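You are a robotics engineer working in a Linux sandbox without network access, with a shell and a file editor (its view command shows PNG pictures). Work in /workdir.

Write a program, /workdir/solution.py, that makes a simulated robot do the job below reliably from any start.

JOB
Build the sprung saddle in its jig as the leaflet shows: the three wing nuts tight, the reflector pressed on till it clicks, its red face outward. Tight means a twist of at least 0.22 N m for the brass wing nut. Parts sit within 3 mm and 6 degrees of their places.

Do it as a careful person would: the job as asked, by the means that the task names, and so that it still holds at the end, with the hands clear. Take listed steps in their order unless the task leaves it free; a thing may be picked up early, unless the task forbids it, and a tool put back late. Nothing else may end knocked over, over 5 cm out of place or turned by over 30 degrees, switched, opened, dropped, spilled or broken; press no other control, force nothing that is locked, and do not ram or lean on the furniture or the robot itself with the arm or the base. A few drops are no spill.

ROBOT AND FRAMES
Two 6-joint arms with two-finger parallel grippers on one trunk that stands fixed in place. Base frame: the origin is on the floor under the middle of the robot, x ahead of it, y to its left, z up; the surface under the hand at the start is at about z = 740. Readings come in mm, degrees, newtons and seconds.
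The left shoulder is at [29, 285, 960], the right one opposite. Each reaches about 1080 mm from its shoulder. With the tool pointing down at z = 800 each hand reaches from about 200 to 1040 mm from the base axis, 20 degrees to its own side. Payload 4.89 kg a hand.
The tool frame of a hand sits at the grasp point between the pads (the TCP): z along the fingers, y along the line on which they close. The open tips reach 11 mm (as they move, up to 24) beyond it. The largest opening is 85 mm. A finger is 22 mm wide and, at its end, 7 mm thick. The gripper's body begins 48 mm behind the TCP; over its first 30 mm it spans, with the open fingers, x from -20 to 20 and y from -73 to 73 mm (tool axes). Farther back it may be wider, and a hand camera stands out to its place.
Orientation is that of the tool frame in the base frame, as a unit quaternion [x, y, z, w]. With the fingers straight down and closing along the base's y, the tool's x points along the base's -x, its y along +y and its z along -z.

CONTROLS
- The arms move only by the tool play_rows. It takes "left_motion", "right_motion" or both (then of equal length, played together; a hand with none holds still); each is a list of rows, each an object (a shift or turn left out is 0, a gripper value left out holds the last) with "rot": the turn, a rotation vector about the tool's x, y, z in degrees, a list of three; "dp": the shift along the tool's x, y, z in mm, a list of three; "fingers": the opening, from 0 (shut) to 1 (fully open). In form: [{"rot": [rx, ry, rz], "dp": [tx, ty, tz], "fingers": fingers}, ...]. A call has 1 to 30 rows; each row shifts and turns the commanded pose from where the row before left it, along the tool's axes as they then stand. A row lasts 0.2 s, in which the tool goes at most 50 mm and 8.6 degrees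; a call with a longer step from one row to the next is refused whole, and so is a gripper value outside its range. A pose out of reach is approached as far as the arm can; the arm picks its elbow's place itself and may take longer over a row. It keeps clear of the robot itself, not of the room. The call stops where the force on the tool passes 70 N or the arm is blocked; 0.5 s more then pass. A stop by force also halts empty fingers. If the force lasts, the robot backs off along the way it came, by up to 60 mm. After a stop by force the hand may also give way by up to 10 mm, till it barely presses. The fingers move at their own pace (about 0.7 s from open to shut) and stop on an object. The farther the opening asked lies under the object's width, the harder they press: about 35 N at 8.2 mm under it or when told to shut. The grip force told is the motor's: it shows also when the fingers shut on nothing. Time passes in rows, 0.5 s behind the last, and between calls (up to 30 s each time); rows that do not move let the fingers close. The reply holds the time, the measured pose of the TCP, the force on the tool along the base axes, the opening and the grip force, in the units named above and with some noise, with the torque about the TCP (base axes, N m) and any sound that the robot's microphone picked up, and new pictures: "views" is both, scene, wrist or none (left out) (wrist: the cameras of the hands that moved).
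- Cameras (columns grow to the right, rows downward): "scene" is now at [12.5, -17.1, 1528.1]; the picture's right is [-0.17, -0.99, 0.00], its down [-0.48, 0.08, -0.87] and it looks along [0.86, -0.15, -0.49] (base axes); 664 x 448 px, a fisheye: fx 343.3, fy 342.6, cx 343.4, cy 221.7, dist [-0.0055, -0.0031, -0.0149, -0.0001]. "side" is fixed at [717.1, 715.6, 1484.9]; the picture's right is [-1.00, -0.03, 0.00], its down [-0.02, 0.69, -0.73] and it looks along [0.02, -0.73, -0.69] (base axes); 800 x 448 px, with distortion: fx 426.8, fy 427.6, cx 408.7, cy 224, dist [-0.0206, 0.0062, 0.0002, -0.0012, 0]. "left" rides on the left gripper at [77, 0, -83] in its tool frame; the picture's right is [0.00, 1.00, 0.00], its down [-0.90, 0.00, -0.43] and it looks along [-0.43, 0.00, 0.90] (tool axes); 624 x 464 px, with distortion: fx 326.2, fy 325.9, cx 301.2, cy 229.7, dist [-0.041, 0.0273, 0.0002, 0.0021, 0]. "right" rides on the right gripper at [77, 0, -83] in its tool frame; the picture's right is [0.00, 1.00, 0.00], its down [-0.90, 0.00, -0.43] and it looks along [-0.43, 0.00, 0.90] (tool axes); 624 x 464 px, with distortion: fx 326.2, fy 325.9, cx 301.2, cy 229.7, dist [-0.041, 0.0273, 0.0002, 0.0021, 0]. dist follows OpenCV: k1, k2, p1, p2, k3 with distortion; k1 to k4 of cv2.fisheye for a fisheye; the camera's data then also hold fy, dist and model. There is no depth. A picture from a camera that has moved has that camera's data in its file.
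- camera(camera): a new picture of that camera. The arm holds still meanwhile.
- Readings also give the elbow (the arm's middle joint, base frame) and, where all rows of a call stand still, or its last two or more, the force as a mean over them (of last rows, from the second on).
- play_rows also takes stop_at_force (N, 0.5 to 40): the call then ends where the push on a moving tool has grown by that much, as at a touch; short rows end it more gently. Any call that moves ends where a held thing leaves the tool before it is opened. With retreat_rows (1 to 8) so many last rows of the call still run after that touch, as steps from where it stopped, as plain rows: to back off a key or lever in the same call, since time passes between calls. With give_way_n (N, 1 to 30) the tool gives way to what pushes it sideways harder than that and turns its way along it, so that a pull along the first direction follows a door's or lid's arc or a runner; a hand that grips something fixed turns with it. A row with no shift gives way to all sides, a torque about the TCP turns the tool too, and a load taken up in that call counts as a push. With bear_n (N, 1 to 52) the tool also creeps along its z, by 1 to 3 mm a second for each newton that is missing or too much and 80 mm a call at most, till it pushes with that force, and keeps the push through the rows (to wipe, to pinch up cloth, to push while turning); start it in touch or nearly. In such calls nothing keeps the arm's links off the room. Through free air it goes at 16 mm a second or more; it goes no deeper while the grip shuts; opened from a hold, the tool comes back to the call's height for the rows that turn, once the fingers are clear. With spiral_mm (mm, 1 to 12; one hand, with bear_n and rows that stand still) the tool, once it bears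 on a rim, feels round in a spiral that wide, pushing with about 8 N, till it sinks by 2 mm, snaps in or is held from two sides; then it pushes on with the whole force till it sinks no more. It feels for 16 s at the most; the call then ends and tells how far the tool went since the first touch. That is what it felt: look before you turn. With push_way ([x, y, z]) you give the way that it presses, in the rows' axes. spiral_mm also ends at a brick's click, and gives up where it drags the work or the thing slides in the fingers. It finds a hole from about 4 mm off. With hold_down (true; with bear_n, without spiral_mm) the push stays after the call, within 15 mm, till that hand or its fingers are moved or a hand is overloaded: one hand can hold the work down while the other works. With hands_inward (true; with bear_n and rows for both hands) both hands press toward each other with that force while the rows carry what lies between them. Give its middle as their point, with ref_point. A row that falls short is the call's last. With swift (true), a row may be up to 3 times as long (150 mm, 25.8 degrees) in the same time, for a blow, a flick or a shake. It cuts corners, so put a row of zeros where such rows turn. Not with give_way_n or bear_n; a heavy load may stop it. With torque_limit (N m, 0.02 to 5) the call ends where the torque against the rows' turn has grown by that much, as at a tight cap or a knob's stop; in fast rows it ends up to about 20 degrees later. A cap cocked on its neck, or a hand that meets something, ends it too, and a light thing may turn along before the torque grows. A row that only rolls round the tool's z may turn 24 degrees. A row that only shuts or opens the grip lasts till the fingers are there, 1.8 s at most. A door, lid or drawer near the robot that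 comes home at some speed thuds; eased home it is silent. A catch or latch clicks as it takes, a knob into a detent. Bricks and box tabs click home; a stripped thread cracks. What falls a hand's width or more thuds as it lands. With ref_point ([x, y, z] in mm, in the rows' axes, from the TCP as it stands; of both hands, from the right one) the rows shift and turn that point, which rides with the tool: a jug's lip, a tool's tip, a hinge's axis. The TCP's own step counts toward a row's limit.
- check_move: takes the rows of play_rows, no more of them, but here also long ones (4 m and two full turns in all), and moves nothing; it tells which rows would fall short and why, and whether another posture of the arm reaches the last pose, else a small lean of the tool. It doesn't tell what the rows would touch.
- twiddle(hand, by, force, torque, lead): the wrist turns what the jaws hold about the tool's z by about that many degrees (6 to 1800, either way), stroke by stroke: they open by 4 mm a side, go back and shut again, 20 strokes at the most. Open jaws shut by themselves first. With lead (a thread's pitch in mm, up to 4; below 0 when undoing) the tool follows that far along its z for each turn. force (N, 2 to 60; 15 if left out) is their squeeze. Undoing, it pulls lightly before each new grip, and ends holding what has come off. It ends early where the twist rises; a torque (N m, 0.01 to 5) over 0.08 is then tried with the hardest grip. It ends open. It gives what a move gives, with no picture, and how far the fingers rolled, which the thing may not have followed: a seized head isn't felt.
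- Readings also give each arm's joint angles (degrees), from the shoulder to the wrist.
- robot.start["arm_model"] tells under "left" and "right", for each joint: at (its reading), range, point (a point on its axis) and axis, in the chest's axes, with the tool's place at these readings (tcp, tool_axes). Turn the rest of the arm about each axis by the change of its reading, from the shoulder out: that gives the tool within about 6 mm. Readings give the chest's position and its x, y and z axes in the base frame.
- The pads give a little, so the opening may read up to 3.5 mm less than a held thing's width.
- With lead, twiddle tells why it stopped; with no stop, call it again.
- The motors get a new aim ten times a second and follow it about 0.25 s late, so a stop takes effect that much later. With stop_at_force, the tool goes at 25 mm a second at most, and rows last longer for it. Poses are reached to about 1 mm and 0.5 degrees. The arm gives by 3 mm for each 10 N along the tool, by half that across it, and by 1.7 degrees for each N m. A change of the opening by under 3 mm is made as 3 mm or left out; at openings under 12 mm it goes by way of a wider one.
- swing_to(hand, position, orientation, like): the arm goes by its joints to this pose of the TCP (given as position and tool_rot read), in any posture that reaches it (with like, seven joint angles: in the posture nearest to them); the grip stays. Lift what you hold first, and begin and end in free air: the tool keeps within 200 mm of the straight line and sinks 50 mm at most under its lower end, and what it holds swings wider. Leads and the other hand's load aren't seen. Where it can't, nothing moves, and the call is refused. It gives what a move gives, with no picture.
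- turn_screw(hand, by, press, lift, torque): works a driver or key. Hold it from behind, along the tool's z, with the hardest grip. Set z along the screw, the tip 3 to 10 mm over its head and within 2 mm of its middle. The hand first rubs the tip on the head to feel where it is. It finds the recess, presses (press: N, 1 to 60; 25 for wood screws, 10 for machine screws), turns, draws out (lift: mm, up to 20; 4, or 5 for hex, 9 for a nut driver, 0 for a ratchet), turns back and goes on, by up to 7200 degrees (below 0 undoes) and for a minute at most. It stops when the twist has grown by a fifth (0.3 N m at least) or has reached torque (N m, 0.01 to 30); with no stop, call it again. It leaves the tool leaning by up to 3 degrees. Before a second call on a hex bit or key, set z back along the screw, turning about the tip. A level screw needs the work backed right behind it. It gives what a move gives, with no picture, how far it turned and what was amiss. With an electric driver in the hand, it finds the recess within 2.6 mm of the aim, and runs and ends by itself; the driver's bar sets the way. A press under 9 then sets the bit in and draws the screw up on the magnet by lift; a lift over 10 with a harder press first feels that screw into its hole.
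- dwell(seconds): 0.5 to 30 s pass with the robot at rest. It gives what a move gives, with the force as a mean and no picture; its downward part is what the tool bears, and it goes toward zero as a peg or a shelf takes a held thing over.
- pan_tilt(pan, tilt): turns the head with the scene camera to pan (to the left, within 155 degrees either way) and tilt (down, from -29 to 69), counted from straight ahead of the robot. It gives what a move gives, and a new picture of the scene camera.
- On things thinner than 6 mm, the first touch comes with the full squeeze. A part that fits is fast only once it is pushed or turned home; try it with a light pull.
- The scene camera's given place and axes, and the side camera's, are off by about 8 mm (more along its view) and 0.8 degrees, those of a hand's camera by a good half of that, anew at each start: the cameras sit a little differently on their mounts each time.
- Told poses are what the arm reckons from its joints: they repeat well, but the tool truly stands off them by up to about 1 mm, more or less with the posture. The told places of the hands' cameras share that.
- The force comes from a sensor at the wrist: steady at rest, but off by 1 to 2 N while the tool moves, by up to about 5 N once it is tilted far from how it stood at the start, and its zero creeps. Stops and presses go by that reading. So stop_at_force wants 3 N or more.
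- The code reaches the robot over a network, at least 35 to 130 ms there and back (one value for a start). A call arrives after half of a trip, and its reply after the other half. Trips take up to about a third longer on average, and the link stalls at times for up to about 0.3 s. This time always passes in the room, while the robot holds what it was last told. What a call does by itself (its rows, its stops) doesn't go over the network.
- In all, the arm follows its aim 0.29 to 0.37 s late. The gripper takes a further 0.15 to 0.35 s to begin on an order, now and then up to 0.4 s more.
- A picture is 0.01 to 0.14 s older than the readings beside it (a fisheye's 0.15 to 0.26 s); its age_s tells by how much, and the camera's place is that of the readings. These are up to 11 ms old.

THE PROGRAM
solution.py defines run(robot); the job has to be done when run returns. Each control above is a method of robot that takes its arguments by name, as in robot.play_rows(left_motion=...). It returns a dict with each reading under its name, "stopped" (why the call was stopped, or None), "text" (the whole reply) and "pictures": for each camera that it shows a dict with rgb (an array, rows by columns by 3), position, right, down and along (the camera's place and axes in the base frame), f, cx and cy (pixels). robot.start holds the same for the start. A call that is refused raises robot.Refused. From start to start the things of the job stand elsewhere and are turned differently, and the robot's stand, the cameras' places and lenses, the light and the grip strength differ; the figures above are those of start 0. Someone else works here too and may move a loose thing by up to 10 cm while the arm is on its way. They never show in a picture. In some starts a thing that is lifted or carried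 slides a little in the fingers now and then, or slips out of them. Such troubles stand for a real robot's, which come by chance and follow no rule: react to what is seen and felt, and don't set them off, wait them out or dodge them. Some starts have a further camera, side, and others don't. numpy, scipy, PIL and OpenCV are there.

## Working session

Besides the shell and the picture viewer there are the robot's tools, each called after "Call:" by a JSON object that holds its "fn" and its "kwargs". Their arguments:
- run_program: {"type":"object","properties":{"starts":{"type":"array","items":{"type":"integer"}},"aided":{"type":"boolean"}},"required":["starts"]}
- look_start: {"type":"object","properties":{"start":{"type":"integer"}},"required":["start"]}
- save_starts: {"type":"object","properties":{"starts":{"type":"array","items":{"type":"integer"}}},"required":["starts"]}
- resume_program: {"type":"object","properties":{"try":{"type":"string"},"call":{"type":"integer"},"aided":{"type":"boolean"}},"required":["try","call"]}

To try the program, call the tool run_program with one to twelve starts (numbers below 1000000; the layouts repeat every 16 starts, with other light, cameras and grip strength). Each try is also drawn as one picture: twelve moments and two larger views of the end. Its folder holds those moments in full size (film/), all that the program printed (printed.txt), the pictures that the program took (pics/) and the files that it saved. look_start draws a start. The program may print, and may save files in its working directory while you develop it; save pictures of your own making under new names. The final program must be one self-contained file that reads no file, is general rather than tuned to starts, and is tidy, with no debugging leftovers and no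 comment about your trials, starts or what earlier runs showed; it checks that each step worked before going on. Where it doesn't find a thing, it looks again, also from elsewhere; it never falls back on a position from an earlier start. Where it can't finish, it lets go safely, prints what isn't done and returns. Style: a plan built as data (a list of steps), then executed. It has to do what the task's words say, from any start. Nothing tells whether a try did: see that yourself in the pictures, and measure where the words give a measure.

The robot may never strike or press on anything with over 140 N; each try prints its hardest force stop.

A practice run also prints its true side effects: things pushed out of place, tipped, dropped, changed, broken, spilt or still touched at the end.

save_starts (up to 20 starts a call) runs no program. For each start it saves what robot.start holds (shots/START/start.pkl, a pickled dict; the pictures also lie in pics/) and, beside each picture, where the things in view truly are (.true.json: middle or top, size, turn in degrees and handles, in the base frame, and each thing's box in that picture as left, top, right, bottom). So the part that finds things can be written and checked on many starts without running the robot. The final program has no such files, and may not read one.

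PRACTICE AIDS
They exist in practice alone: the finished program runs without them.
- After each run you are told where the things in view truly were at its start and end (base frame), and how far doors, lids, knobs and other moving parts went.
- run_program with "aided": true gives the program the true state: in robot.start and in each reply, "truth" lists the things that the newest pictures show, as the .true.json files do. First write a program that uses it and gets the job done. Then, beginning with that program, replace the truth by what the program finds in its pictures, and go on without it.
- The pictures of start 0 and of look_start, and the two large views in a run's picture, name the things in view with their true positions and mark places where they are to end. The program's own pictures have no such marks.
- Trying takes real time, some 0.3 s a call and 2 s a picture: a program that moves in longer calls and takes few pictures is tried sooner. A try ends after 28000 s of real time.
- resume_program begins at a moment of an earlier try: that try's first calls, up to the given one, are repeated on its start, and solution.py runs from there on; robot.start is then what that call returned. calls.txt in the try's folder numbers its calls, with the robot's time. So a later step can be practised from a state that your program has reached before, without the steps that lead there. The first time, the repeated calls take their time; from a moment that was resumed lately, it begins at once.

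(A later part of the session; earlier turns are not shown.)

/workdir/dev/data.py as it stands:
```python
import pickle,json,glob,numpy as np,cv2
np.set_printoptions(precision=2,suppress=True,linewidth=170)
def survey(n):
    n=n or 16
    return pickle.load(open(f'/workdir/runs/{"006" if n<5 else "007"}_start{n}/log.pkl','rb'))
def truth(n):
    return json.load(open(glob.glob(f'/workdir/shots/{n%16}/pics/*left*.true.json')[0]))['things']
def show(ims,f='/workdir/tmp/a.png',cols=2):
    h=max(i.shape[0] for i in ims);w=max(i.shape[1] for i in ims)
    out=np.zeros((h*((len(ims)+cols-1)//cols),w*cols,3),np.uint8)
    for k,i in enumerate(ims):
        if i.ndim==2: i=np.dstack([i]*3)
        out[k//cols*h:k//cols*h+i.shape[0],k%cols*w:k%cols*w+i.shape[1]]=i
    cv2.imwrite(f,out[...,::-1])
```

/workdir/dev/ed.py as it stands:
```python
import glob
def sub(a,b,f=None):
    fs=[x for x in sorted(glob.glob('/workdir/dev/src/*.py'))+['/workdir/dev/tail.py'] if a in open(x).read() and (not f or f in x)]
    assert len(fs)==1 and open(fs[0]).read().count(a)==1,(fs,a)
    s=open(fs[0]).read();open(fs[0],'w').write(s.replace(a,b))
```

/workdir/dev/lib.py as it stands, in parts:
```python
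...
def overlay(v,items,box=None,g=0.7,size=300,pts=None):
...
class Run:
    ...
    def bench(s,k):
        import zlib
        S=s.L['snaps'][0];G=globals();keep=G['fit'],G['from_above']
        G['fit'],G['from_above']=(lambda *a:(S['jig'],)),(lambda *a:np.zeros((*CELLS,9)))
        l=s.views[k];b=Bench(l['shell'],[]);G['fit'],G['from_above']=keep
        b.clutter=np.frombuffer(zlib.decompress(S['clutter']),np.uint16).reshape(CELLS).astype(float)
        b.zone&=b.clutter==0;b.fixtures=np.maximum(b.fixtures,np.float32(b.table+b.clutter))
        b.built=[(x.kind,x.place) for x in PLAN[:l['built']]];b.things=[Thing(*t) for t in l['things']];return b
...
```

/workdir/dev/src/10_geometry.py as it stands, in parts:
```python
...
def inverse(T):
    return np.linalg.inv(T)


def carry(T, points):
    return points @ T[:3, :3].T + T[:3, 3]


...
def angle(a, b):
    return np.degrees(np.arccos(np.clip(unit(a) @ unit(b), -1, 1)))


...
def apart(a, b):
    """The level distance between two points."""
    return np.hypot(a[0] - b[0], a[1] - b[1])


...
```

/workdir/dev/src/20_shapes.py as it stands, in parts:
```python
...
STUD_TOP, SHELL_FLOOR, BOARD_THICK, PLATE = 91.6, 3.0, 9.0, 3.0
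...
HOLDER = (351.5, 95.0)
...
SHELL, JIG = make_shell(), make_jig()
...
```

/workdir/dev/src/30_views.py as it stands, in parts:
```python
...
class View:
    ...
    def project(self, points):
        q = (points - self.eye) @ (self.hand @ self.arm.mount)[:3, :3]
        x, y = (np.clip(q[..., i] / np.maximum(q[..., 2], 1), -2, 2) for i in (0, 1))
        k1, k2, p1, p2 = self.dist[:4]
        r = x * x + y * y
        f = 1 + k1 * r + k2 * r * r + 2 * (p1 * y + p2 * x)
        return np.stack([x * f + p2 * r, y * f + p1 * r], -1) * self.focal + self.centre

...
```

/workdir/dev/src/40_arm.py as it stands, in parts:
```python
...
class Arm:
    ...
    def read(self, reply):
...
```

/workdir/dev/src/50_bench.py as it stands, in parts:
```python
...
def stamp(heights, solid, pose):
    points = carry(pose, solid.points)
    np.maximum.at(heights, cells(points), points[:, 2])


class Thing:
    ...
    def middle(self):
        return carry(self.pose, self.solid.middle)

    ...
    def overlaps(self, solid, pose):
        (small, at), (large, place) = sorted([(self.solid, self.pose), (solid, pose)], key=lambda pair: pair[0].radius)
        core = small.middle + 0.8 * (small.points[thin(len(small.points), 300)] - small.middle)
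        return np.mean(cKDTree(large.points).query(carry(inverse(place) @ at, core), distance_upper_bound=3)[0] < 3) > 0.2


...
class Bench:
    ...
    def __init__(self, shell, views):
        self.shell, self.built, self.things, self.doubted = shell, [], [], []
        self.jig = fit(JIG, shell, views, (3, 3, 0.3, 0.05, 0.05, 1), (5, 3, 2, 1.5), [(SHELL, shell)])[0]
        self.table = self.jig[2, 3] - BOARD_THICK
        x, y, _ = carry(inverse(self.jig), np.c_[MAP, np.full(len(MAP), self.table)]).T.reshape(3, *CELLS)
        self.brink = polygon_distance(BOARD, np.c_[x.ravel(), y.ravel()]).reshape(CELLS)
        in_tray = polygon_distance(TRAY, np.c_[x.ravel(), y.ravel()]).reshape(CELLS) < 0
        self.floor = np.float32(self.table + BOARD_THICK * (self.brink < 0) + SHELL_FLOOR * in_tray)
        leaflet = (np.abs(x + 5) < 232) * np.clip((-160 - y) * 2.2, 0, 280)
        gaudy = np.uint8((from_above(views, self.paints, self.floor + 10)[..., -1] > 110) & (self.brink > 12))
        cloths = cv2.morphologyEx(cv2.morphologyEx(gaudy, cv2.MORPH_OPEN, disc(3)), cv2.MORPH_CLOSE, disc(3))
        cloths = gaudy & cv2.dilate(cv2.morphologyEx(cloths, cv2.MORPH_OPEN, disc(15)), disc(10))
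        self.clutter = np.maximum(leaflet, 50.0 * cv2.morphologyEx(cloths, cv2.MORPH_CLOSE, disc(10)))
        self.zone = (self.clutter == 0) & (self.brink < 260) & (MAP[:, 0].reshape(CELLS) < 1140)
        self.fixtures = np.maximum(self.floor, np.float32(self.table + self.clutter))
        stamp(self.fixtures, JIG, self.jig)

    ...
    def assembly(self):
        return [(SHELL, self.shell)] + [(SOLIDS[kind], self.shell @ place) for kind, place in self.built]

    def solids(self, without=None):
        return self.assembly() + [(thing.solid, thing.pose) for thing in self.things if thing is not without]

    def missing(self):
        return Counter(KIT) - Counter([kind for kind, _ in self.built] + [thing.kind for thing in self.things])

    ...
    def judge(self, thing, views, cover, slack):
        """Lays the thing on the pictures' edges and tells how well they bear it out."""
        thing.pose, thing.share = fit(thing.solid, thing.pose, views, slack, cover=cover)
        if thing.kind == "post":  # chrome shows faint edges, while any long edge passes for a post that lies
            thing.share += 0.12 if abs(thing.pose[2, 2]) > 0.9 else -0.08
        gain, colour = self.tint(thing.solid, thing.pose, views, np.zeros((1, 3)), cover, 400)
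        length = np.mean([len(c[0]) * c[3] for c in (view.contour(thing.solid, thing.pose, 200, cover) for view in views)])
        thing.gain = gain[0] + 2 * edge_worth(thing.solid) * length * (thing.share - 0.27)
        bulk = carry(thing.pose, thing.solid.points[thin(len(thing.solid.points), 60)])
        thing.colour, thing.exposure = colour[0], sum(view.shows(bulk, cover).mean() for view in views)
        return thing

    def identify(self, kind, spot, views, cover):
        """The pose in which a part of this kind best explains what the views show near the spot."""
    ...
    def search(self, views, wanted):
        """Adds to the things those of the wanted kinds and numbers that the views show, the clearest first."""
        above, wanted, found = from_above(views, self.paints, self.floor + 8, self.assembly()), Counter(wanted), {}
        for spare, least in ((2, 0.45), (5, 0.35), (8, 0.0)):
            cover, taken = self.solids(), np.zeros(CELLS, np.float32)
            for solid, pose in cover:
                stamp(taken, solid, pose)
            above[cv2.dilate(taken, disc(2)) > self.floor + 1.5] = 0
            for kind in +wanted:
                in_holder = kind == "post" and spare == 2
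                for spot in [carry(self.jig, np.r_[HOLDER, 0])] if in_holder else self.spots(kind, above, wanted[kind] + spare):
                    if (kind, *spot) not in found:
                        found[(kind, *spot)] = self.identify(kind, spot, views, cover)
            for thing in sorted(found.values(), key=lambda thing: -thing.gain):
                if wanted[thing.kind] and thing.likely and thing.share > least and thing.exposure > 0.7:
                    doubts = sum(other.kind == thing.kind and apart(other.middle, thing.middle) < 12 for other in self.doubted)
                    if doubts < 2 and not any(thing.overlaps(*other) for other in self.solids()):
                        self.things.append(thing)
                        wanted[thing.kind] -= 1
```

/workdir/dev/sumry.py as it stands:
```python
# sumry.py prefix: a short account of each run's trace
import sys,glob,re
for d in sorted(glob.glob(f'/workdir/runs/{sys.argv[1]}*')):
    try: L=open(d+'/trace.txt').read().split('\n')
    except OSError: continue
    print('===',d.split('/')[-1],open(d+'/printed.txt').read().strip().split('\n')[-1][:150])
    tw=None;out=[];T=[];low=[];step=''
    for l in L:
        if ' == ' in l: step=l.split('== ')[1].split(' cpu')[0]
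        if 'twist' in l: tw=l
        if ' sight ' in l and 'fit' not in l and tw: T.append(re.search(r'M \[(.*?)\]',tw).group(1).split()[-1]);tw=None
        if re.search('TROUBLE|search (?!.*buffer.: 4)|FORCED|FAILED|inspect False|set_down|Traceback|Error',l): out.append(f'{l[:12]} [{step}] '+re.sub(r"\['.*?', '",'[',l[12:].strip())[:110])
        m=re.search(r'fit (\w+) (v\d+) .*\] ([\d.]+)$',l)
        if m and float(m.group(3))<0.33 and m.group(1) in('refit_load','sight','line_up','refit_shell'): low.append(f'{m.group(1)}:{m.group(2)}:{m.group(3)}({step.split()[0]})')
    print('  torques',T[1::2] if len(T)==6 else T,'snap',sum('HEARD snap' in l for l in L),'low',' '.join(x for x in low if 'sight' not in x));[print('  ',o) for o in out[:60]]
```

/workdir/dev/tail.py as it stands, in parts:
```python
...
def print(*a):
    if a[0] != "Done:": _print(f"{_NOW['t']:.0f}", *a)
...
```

```bash
cd /workdir; python dev/sumry.py 023 | grep -v "left the\|torques" | sed 's/ on the / /; s/ stud//; s/ left {}//' | cut -c1-150
```

```text
=== 023_start33 end 382.8 built 0 pictures 99 cpu 61 real 676 mem 457
    110.8 c36   [buffer nose] search {'buffer': 1} left {'buffer': 1} [spacer [776.7 281.3 775.6] tilt 0 0.76']
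    124.2 c41   [buffer nose] search {'buffer': 1} left {'buffer': 1} [spacer [776.7 281.3 775.6] tilt 0 0.76']
    139.1 c47   [buffer nose] search {'buffer': 1} left {'buffer': 1} [spacer [776.7 281.3 775.6] tilt 0 0.76']
    152.3 c52   [buffer nose] search {'buffer': 1} left {'buffer': 1} [spacer [776.7 281.3 775.6] tilt 0 0.76']
    167.7 c58   [buffer nose] search {'buffer': 1} left {'buffer': 1} [spacer [776.7 281.3 775.6] tilt 0 0.76']
    210.1 c74   [buffer nose] search {'buffer': 1} left {'buffer': 1} [buffer [829.5  40.  765.3] tilt 0 0.00']
    225.1 c80   [buffer nose] search {'buffer': 1} left {'buffer': 1} [buffer [829.5  40.  765.3] tilt 0 0.00']
    238.6 c85   [buffer nose] search {'buffer': 1} left {'buffer': 1} [buffer [829.5  40.  765.3] tilt 0 0.00']
    254.4 c91   [buffer nose] search {'buffer': 1} left {'buffer': 1} [buffer [829.5  40.  765.3] tilt 0 0.00']
    300.0 c108  [buffer nose] search {'buffer': 1} left {'buffer': 1} [buffer [829.7  41.7 765.7] tilt 0 0.00']
    315.1 c114  [buffer nose] search {'buffer': 1} left {'buffer': 1} [buffer [829.7  41.7 765.7] tilt 0 0.00']
    328.4 c119  [buffer nose] search {'buffer': 1} left {'buffer': 1} [buffer [829.7  41.7 765.7] tilt 0 0.00']
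    343.8 c125  [buffer nose] search {'buffer': 1} left {'buffer': 1} [buffer [829.7  41.7 765.7] tilt 0 0.00']
    378.6 c138  [buffer nose] FAILED buffer on the nose stud
=== 023_start34 end 1091.2 built 18 pictures 214 cpu 147 real 1893 mem 443
    159.2 c51   [seat rear left] FORCED DROP seat 9
    177.0 c59   [seat rear left] search {'seat': 1} [seat [ 786.6 -346.2  754.4] tilt 1 0.70']
    219.2 c76   [spacer nose] FORCED DROP spacer 4
    236.8 c84   [spacer nose] search {'spacer': 1} [spacer [804.2 345.4 775.6] tilt 0 0.74']
    277.9 c101  [spring rear right] FORCED DROP spring 9
    295.4 c109  [spring rear right] search {'spring': 1} [spring [ 838.5 -275.8  771.4] tilt 2 0.42']
    337.7 c125  [spring rear left] FORCED DROP spring 4
    353.7 c133  [spring rear left] search {'spring': 1} [spring [ 840.2 -275.4  770.5] tilt 2 0.54']
    439.6 c172  [frames] FORCED DROP frame 10
    456.6 c180  [frames] search {'frame': 1} [frame [860.2  17.  770.3] tilt 4 0.29']
    526.3 c210  [buffer rear left] FORCED DROP buffer 4
    543.9 c218  [buffer rear left] search {'buffer': 1} [buffer [760.6 160.2 753.1] tilt 0 0.74']
    663.9 c273  [nut rear right] FORCED DROP nut 4
    680.6 c281  [nut rear right] search {'nut': 1} [nut [ 883.6 -404.7  759.1] tilt 1 0.70']
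    727.9 c301  [post in the socket] FORCED DROP post 4
    745.6 c309  [post in the socket] search {'post': 1} [post [779.4  44.5 758.7] tilt 89 0.28']
    755.4 c311  [post in the socket] inspect False post [779.4  44.5 758.7] tilt 89 [ 154.4 -117.5   11.7]
    764.0 c314  [post in the socket] search {'post': 1} [post [897.6 -12.8 759.1] tilt 92 0.31']
    773.9 c316  [post in the socket] inspect False post [897.6 -12.8 759.1] tilt 88 [ 272.6 -174.8   12.1]
    782.0 c319  [post in the socket] search {'post': 1} [post [986.1 210.7 757.4] tilt 91 0.35']
    790.4 c321  [post in the socket] inspect False post [986.1 210.7 757.4] tilt 89 [ 217.1 -131.3   -7.6]
    798.8 c324  [post in the socket] search {'post': 1} [post [877.8  30.6 803.4] tilt 1 0.32']
    805.6 c326  [post in the socket] inspect False post [877.8  30.6 803.4] tilt 1 [ 252.8 -131.4   56.4]
    811.9 c329  [post in the socket] search {'post': 1} left {'post': 1} [reflector [794.7 249.1 763.3] tilt 0 0.63']
    827.7 c334  [post in the socket] search {'post': 1} [post [834.9  91.1 802.8] tilt 0 0.33']
    840.6 c337  [post in the socket] inspect False post [834.9  91.1 802.8] tilt 0 [209.9 -70.9  55.8]
    847.9 c340  [post in the socket] search {'post': 1} [post [984.  214.1 758.8] tilt 85 0.45']
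    860.1 c343  [post in the socket] inspect False post [984.  214.1 758.8] tilt 85 [ 215.  -127.9   -6.2]
    869.0 c346  [post in the socket] search {'post': 1} [post [987.7  -0.8 755.8] tilt 92 0.35']
    869.0 c346  [post in the socket] TROUBLE no post is within reach
    887.2 c353  [post in the socket] search {'post': 1} [post [972.   93.6 761.6] tilt 87 0.28']
    895.6 c355  [post in the socket] inspect False post [972.   93.6 761.6] tilt 87 [ 203.  -248.4   -3.4]
    904.5 c358  [post in the socket] search {'post': 1} left {'post': 1} [reflector [794.7 249.1 763.3] tilt 0 0.63']
    921.3 c363  [post in the socket] search {'post': 1} [post [678.2 -10.7 800.9] tilt 14 0.46']
    933.6 c366  [post in the socket] inspect False post [678.2 -10.7 800.9] tilt 14 [  53.2 -172.7   53.9]
    940.2 c369  [post in the socket] search {'post': 1} [post [814.   99.7 800.1] tilt 2 0.58']
    945.8 c371  [post in the socket] inspect False post [814.   99.7 800.1] tilt 2 [189.  -62.3  53.1]
    952.5 c374  [post in the socket] search {'post': 1} [post [963.3 211.2 800.3] tilt 0 0.63']
    964.3 c377  [post in the socket] inspect False post [963.3 211.2 800.3] tilt 0 [ 194.3 -130.8   35.3]
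    970.5 c380  [post in the socket] search {'post': 1} [post [776.7 355.5 760.5] tilt 106 0.34']
=== 023_start35 end 925.2 built 18 pictures 162 cpu 110 real 1658 mem 445
     91.8 c28   [buffer nose] FORCED DROP buffer 9
    108.3 c36   [buffer nose] search {'buffer': 1} [buffer [805.2 136.2 753.4] tilt 1 0.68']
    160.1 c53   [seat rear right] FORCED DROP seat 5
    176.4 c61   [seat rear right] search {'seat': 1} [seat [ 746.7 -263.   754.7] tilt 1 0.77']
    221.0 c79   [seat rear left] FORCED DROP seat 6
    236.9 c87   [seat rear left] search {'seat': 1} [seat [ 607.5 -259.   745.8] tilt 1 0.76']
    403.3 c161  [frames] FORCED DROP frame 5
    419.2 c169  [frames] search {'frame': 1} [frame [900.4 280.1 766.3] tilt 0 0.80']
    476.6 c197  [buffer rear left] FORCED DROP buffer 5
    493.3 c205  [buffer rear left] search {'buffer': 1} [buffer [772.6 280.  753.4] tilt 1 0.75']
    557.6 c235  [nut nose] FORCED DROP nut 4
    573.9 c243  [nut nose] search {'nut': 1} [nut [ 836.1 -278.8  759.1] tilt 1 0.71']
    654.2 c277  [nut rear right] set_down
    709.1 c303  [post in the socket] FORCED DROP post 4
    726.4 c311  [post in the socket] search {'post': 1} [post [734.2 355.8 801.3] tilt 0 0.68']
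    801.3 c340  [reflector tab] set_down
    831.1 c352  [reflector tab] FORCED DROP reflector 6
    848.0 c360  [reflector tab] search {'reflector': 1} ['reflector [544.3  37.1 747.8] tilt 90 0.73']
    874.9 c367  [reflector tab] set_down
=== 023_start39 end 1355.7 built 15 pictures 331 cpu 243 real 2187 mem 477
     90.1 c28   [buffer nose] TROUBLE the fingers did not close on the buffer
    102.4 c35   [buffer nose] search {'buffer': 1} [buffer [759.7 243.8 753.3] tilt 1 0.73']
    119.1 c40   [buffer nose] FORCED DROP buffer 4
    134.3 c48   [buffer nose] search {'buffer': 1} [buffer [758.9 243.8 753.4] tilt 1 0.70']
    236.5 c88   [spacer nose] FORCED DROP spacer 4
    252.7 c96   [spacer nose] search {'spacer': 1} [spacer [841.1 319.1 757. ] tilt 90 0.72']
    301.5 c113  [spring rear right] FORCED DROP spring 8
    316.6 c121  [spring rear right] search {'spring': 1} [spring [ 913.8 -154.9  765.4] tilt 90 0.32']
    358.8 c137  [spring rear left] set_down
    375.0 c145  [spring rear left] search {'spring': 1} [spring [ 904.8 -153.6  764.7] tilt 89 0.25']
    389.5 c150  [spring rear left] set_down
    414.1 c160  [spring rear left] FORCED DROP spring 9
    429.4 c168  [spring rear left] search {'spring': 1} [spring [697.2   1.2 766. ] tilt 90 0.28']
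    488.3 c186  [cup rear right] FORCED DROP cup 5
    504.5 c194  [cup rear right] search {'cup': 1} [cup [ 841.  -377.2  754.6] tilt 2 0.53']
    561.8 c222  [frames] FORCED DROP frame 9
    576.9 c230  [frames] search {'frame': 1} left {'frame': 1} [reflector [796.8 247.  756.9] tilt 89 0.62']
    592.0 c235  [frames] search {'frame': 1} [frame [877.3 102.4 769.2] tilt 4 0.25']
    680.7 c273  [buffer rear right] FORCED DROP buffer 12
    696.5 c281  [buffer rear right] search {'buffer': 1} left {'buffer': 1} [reflector [796.8 247.  756.9] tilt 89 0.62']
    709.7 c286  [buffer rear right] search {'buffer': 1} left {'buffer': 1} [reflector [796.8 247.  756.9] tilt 89 0.62']
    724.3 c292  [buffer rear right] search {'buffer': 1} left {'buffer': 1} [reflector [796.8 247.  756.9] tilt 89 0.62']
    738.1 c297  [buffer rear right] search {'buffer': 1} left {'buffer': 1} [reflector [796.8 247.  756.9] tilt 89 0.62']
    755.6 c303  [buffer rear right] search {'buffer': 1} left {'buffer': 1} [reflector [796.8 247.  756.9] tilt 89 0.62']
    755.6 c303  [buffer rear right] search {'buffer': 1, 'nut': 3, 'post': 1, 'collar': 1, 'reflector': 1} left {'buffer': 1}
    755.6 c303  [buffer rear right] TROUBLE no buffer is in sight
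    783.1 c310  [buffer rear right] search {'buffer': 1} left {'buffer': 1} [nut [ 777.  -197.1  759.2] tilt 1 0.69']
    795.3 c315  [buffer rear right] search {'buffer': 1} left {'buffer': 1} [nut [ 777.  -197.1  759.2] tilt 1 0.69']
    811.0 c321  [buffer rear right] search {'buffer': 1} left {'buffer': 1} [nut [ 777.  -197.1  759.2] tilt 1 0.69']
    825.2 c326  [buffer rear right] search {'buffer': 1} left {'buffer': 1} [nut [ 777.  -197.1  759.2] tilt 1 0.69']
    841.5 c332  [buffer rear right] search {'buffer': 1} left {'buffer': 1} [nut [ 777.  -197.1  759.2] tilt 1 0.69']
    841.5 c332  [buffer rear right] search {'buffer': 1, 'nut': 3, 'post': 1, 'collar': 1, 'reflector': 1} left {'buffer': 1}
    841.5 c332  [buffer rear right] TROUBLE no buffer is in sight
    866.4 c339  [buffer rear right] search {'buffer': 1} left {'buffer': 1} [post [735.1 355.  800.4] tilt 1 0.62']
    878.6 c344  [buffer rear right] search {'buffer': 1} left {'buffer': 1} [post [735.1 355.  800.4] tilt 1 0.62']
    894.1 c350  [buffer rear right] search {'buffer': 1} left {'buffer': 1} [post [735.1 355.  800.4] tilt 1 0.62']
    907.5 c355  [buffer rear right] search {'buffer': 1} left {'buffer': 1} [post [735.1 355.  800.4] tilt 1 0.62']
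    923.3 c361  [buffer rear right] search {'buffer': 1} left {'buffer': 1} [post [735.1 355.  800.4] tilt 1 0.62']
    923.3 c361  [buffer rear right] search {'buffer': 1, 'nut': 3, 'post': 1, 'collar': 1, 'reflector': 1} left {'buffer': 1}
    923.3 c361  [buffer rear right] TROUBLE no buffer is in sight
    940.6 c365  [buffer rear right] FAILED buffer on the rear right stud
    985.1 c385  [nut rear left] FORCED DROP nut 11
   1000.6 c393  [nut rear left] search {'nut': 1} [nut [ 802.2 -137.8  759.1] tilt 1 0.62']
   1029.8 c407  [nut rear right] TROUBLE no nut is within reach
   1042.2 c414  [nut rear right] search {'nut': 1} [nut [ 802.4 -137.9  759.1] tilt 1 0.62']
   1050.5 c416  [nut rear right] TROUBLE no nut is within reach
   1065.7 c423  [nut rear right] search {'nut': 1} left {'nut': 1} [post [735.2 355.3 800.6] tilt 0 0.57']
   1079.4 c428  [nut rear right] search {'nut': 1} left {'nut': 1} [post [735.2 355.3 800.6] tilt 0 0.57']
   1097.3 c434  [nut rear right] search {'nut': 1} left {'nut': 1} [post [735.2 355.3 800.6] tilt 0 0.57']
   1113.0 c439  [nut rear right] search {'nut': 1} left {'nut': 1} [post [735.2 355.3 800.6] tilt 0 0.57']
   1131.3 c445  [nut rear right] search {'nut': 1} left {'nut': 1} [post [735.2 355.3 800.6] tilt 0 0.57']
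=== 023_start43 end 528.9 built 5 pictures 118 cpu 123 real 940 mem 479
    183.7 c62   [spacer nose] FORCED DROP spacer 10
    200.8 c70   [spacer nose] search {'spacer': 1} [spacer [882.5  79.6 775.2] tilt 0 0.85']
    241.8 c87   [spring rear right] FORCED DROP spring 10
    258.0 c95   [spring rear right] search {'spring': 1} [spring [ 948.8 -232.2  771.5] tilt 3 0.50']
    294.7 c111  [spring rear left] FORCED DROP spring 7
    310.1 c119  [spring rear left] search {'spring': 1} left {'spring': 1} [cup [ 883.9 -286.   754. ] tilt 2 0.39']
    325.4 c124  [spring rear left] search {'spring': 1} left {'spring': 1} [cup [ 883.9 -286.   754. ] tilt 2 0.39']
    342.1 c130  [spring rear left] search {'spring': 1} left {'spring': 1} [cup [ 883.9 -286.   754. ] tilt 2 0.39']
    357.1 c135  [spring rear left] search {'spring': 1} left {'spring': 1} [cup [ 883.9 -286.   754. ] tilt 2 0.39']
    374.4 c141  [spring rear left] search {'spring': 1} left {'spring': 1} [cup [ 883.9 -286.   754. ] tilt 2 0.39']
    374.4 c141  [spring rear left] search {'buffer': 3, 'spring': 1, 'cup': 2, 'frame': 1, 'nut': 3, 'post': 1, 'collar': 1, 'reflector': 1} left
    374.4 c141  [spring rear left] TROUBLE no spring is in sight
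    403.3 c148  [spring rear left] search {'spring': 1} left {'spring': 1} [nut [ 953.4 -486.2  759.5] tilt 1 0.47']
    417.0 c153  [spring rear left] search {'spring': 1} [spring [ 872.3 -162.   769.1] tilt 93 0.38']
    417.0 c153  [spring rear left] TROUBLE no spring is within reach
    433.1 c160  [spring rear left] search {'spring': 1} left {'spring': 1} [nut [ 953.4 -486.2  759.5] tilt 1 0.47']
    448.2 c165  [spring rear left] search {'spring': 1} left {'spring': 1} [nut [ 953.4 -486.2  759.5] tilt 1 0.47']
    466.1 c171  [spring rear left] search {'spring': 1} left {'spring': 1} [nut [ 953.4 -486.2  759.5] tilt 1 0.47']
    482.3 c176  [spring rear left] search {'spring': 1} left {'spring': 1} [nut [ 953.4 -486.2  759.5] tilt 1 0.47']
    500.6 c182  [spring rear left] search {'spring': 1} left {'spring': 1} [nut [ 953.4 -486.2  759.5] tilt 1 0.47']
    500.6 c182  [spring rear left] search {'buffer': 3, 'spring': 1, 'cup': 2, 'frame': 1, 'nut': 3, 'post': 1, 'collar': 1, 'reflector': 1} left
    500.6 c182  [spring rear left] TROUBLE no spring is in sight
    525.6 c186  [spring rear left] FAILED spring on the rear left stud
=== 023_start94 end 1275.1 built 18 pictures 259 cpu 200 real 2110 mem 472
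    159.8 c60   [seat rear left] FORCED DROP seat 9
    175.3 c68   [seat rear left] search {'seat': 1} [seat [ 723.  -160.6  755. ] tilt 0 0.78']
    214.8 c85   [spacer nose] FORCED DROP spacer 6
    230.2 c93   [spacer nose] search {'spacer': 1} [spacer [808.4 416.1 775.9] tilt 0 0.85']
    273.1 c110  [spring rear right] FORCED DROP spring 8
    288.2 c118  [spring rear right] search {'spring': 1} [spring [892.9 -50.3 764.9] tilt 87 0.38']
    334.4 c135  [spring rear left] set_down
    432.5 c181  [frames] FORCED DROP frame 9
    447.4 c189  [frames] search {'frame': 1} [frame [870.3 163.  769.8] tilt 1 0.25']
    529.0 c228  [buffer rear right] FORCED DROP buffer 7
    545.3 c236  [buffer rear right] search {'buffer': 1} [buffer [710.7 403.1 753.6] tilt 2 0.71']
    581.3 c253  [nut nose] set_down
    634.7 c279  [nut rear left] set_down
    655.2 c289  [nut rear left] FORCED DROP nut 8
    669.4 c297  [nut rear left] search {'nut': 1} left {'nut': 1} [reflector [794.  398.3 763.8] tilt 1 0.59']
    684.5 c302  [nut rear left] search {'nut': 1} [nut [680.9  32.4 755.8] tilt 131 0.32']
    701.9 c307  [nut rear left] set_down
    718.0 c314  [nut rear left] inspect False nut [583.   51.2 759.1] tilt 92 [ 19.  -14.8   8.1]
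    724.5 c317  [nut rear left] search {'nut': 1} [nut [563.5  65.6 750.3] tilt 1 0.72']
    769.0 c338  [nut rear right] set_down
    784.2 c345  [nut rear right] inspect False nut [583.5  51.9 759.1] tilt 92 [-200.5   10.9  -87.9]
    791.3 c348  [nut rear right] search {'nut': 1} [nut [566.3  36.1 749.8] tilt 0 0.73']
    835.6 c368  [post in the socket] FORCED DROP post 11
    851.6 c376  [post in the socket] search {'post': 1} [post [876.7 182.4 760.5] tilt 90 0.30']
    860.8 c378  [post in the socket] inspect False post [876.7 182.4 760.5] tilt 90 [ 287.7 -161.6   13.5]
    868.4 c381  [post in the socket] search {'post': 1} [post [987.  371.9 756.1] tilt 89 0.31']
    877.2 c383  [post in the socket] inspect False post [987.  371.9 756.1] tilt 89 [398.   27.9   9.1]
    885.3 c386  [post in the socket] search {'post': 1} [post [880.  180.7 803.4] tilt 2 0.34']
    892.2 c388  [post in the socket] inspect False post [880.  180.7 803.4] tilt 2 [ 291.  -163.3   56.4]
    897.9 c391  [post in the socket] search {'post': 1} left {'post': 1} [reflector [794.  398.3 763.8] tilt 1 0.59']
    912.8 c396  [post in the socket] search {'post': 1} [post [ 663.6 -101.9  750.3] tilt 88 0.28']
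    927.0 c399  [post in the socket] inspect False post [ 663.6 -101.9  750.3] tilt 88 [  74.6 -445.9    3.3]
    935.1 c402  [post in the socket] search {'post': 1} [post [671.9  24.5 799.6] tilt 17 0.36']
    945.5 c405  [post in the socket] inspect False post [671.9  24.5 799.6] tilt 17 [  82.9 -319.5   52.6]
    951.6 c408  [post in the socket] search {'post': 1} left {'post': 1} [reflector [794.  398.3 763.8] tilt 1 0.59']
    966.0 c413  [post in the socket] search {'post': 1} left {'post': 1} [reflector [794.  398.3 763.8] tilt 1 0.59']
    983.5 c419  [post in the socket] search {'post': 1} left {'post': 1} [reflector [794.  398.3 763.8] tilt 1 0.59']
    999.6 c424  [post in the socket] search {'post': 1} left {'post': 1} [reflector [794.  398.3 763.8] tilt 1 0.59']
   1018.6 c430  [post in the socket] search {'post': 1} left {'post': 1} [reflector [794.  398.3 763.8] tilt 1 0.59']
   1018.6 c430  [post in the socket] search {'post': 1, 'collar': 1, 'reflector': 1} left {'post': 1} [reflector [798.4 379.8 757.1] tilt 94 0.72']
   1018.6 c430  [post in the socket] TROUBLE no post is in sight
   1043.0 c437  [post in the socket] search {'post': 1} [post [948.9 508.5 800.5] tilt 2 0.41']
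   1048.0 c439  [post in the socket] inspect False post [948.9 508.5 800.5] tilt 2 [359.9 164.5  53.5]
   1054.2 c442  [post in the socket] search {'post': 1} [post [978.2 381.2 800.8] tilt 0 0.36']
   1059.3 c444  [post in the socket] inspect False post [978.2 381.2 800.8] tilt 0 [389.2  37.2  53.8]
   1065.1 c447  [post in the socket] search {'post': 1} [post [811.2 509.7 753.1] tilt 90 0.34']
   1076.3 c449  [post in the socket] inspect False post [811.2 509.7 753.1] tilt 90 [222.2 165.7   6.1]
   1086.5 c452  [post in the socket] search {'post': 1} left {'post': 1} [reflector [798.4 379.8 757.1] tilt 94 0.72']
   1100.4 c457  [post in the socket] search {'post': 1} [post [ 664.6 -177.2  751.3] tilt 90 0.29']
   1126.0 c463  [post in the socket] TROUBLE the fingers did not close post
   1141.1 c470  [post in the socket] search {'post': 1} [post [ 820.8 -311.4  750.5] tilt 89 0.43']
   1154.0 c475  [post in the socket] TROUBLE the fingers did not close post
   1161.6 c479  [post in the socket] FAILED post in the socket
```

```bash
cd /workdir && cat > tmp/e.py <<'E'
exec(open('dev/ed.py').read())
sub('''        return np.mean(cKDTree(large.points).query(carry(inverse(place) @ at, core), distance_upper_bound=3)[0] < 3) > 0.2
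''','''        skin = large.points[large.points[:, 2] > SHELL_FLOOR + 1] if large is SHELL else large.points
        return np.mean(cKDTree(skin).query(carry(inverse(place) @ at, core), distance_upper_bound=3)[0] < 3) > 0.2
''')
sub('''            for solid, pose in cover:
                stamp(taken, solid, pose)
''','''            for solid, pose in cover:
                if pose[2, 3] < self.shell[2, 3] + 50:
                    stamp(taken, solid, pose)
''')
sub('''            thing.share += 0.12 if abs(thing.pose[2, 2]) > 0.9 else -0.08
''','''            thing.share += 0.12 if apart(thing.middle, self.holder) < 5 else -0.08
''')
sub('''  # chrome shows faint edges, while any long edge passes for a post that lies''','''  # chrome shows faint edges, while any long edge passes for a post out of its holder''')
sub('''        self.table = self.jig[2, 3] - BOARD_THICK
''','''        self.table, self.holder = self.jig[2, 3] - BOARD_THICK, carry(self.jig, np.r_[HOLDER, 0])
''')
sub('''[carry(self.jig, np.r_[HOLDER, 0])] if in_holder''','''[self.holder] if in_holder''')
E
python tmp/e.py; cat > tmp/q.py <<'E'
import os;os.environ['OPENBLAS_NUM_THREADS']='1'
exec(open('/workdir/dev/lib.py').read());cv2.setNumThreads(1)
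def d(t): return f"{t.kind} {t.middle.round()} tilt {angle(t.pose[:3,2],Z):.0f} s {t.share:.2f} g {t.gain:4.0f} c {t.colour:.2f} e {t.exposure:.1f} ov {[i for i,o in enumerate(B.assembly()) if t.overlaps(*o)]}"
rows=[]
for name,t0,kind,p in [('023_start33',97,'buffer',(848,47)),('023_start39',684,'buffer',(795,26)),('023_start43',297,'spring',(871,-164)),('023_start34',730,'post',(777,355))]:
    R=Run(name);V=R.views;k=next(k for k,l in enumerate(V) if l['t']>t0 and l['tag']=='take_stock')
    views=[R[j] for j in range(k,k+3)];B=R.bench(k);n=len(B.things);t=B.identify(kind,np.array(p),views,B.solids());print(name,d(t))
    B.search(views,B.missing());print('   found',[d(t) for t in B.things[n:]])
    rows.append(np.hstack([overlay(v,[(t.solid,t.pose)],(*v.project(t.middle),90),size=330) for v in views]))
cv2.imwrite('tmp/a.png',np.vstack([np.hstack(rows[:2]),np.hstack(rows[2:])])[...,::-1])
E
python tmp/q.py
```

```text
023_start33 buffer [849.  44. 756.] tilt 0 s 0.74 g  674 c 0.01 e 2.2 ov []
   found ['buffer [849.  44. 756.] tilt 0 s 0.74 g  673 c 0.01 e 2.2 ov []']
023_start39 buffer [796.  26. 757.] tilt 2 s 0.75 g  989 c 0.13 e 3.0 ov []
   found ['buffer [796.  26. 757.] tilt 2 s 0.75 g  989 c 0.13 e 3.0 ov []']
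023_start43 spring [ 872. -162.  768.] tilt 87 s 0.31 g  -62 c -0.07 e 2.7 ov []
   found []
023_start34 post [769. 342. 763.] tilt 105 s 0.48 g 1021 c 0.21 e 3.0 ov []
   found ['post [732. 306. 759.] tilt 87 s 0.30 g  227 c 0.11 e 3.0 ov []']
```

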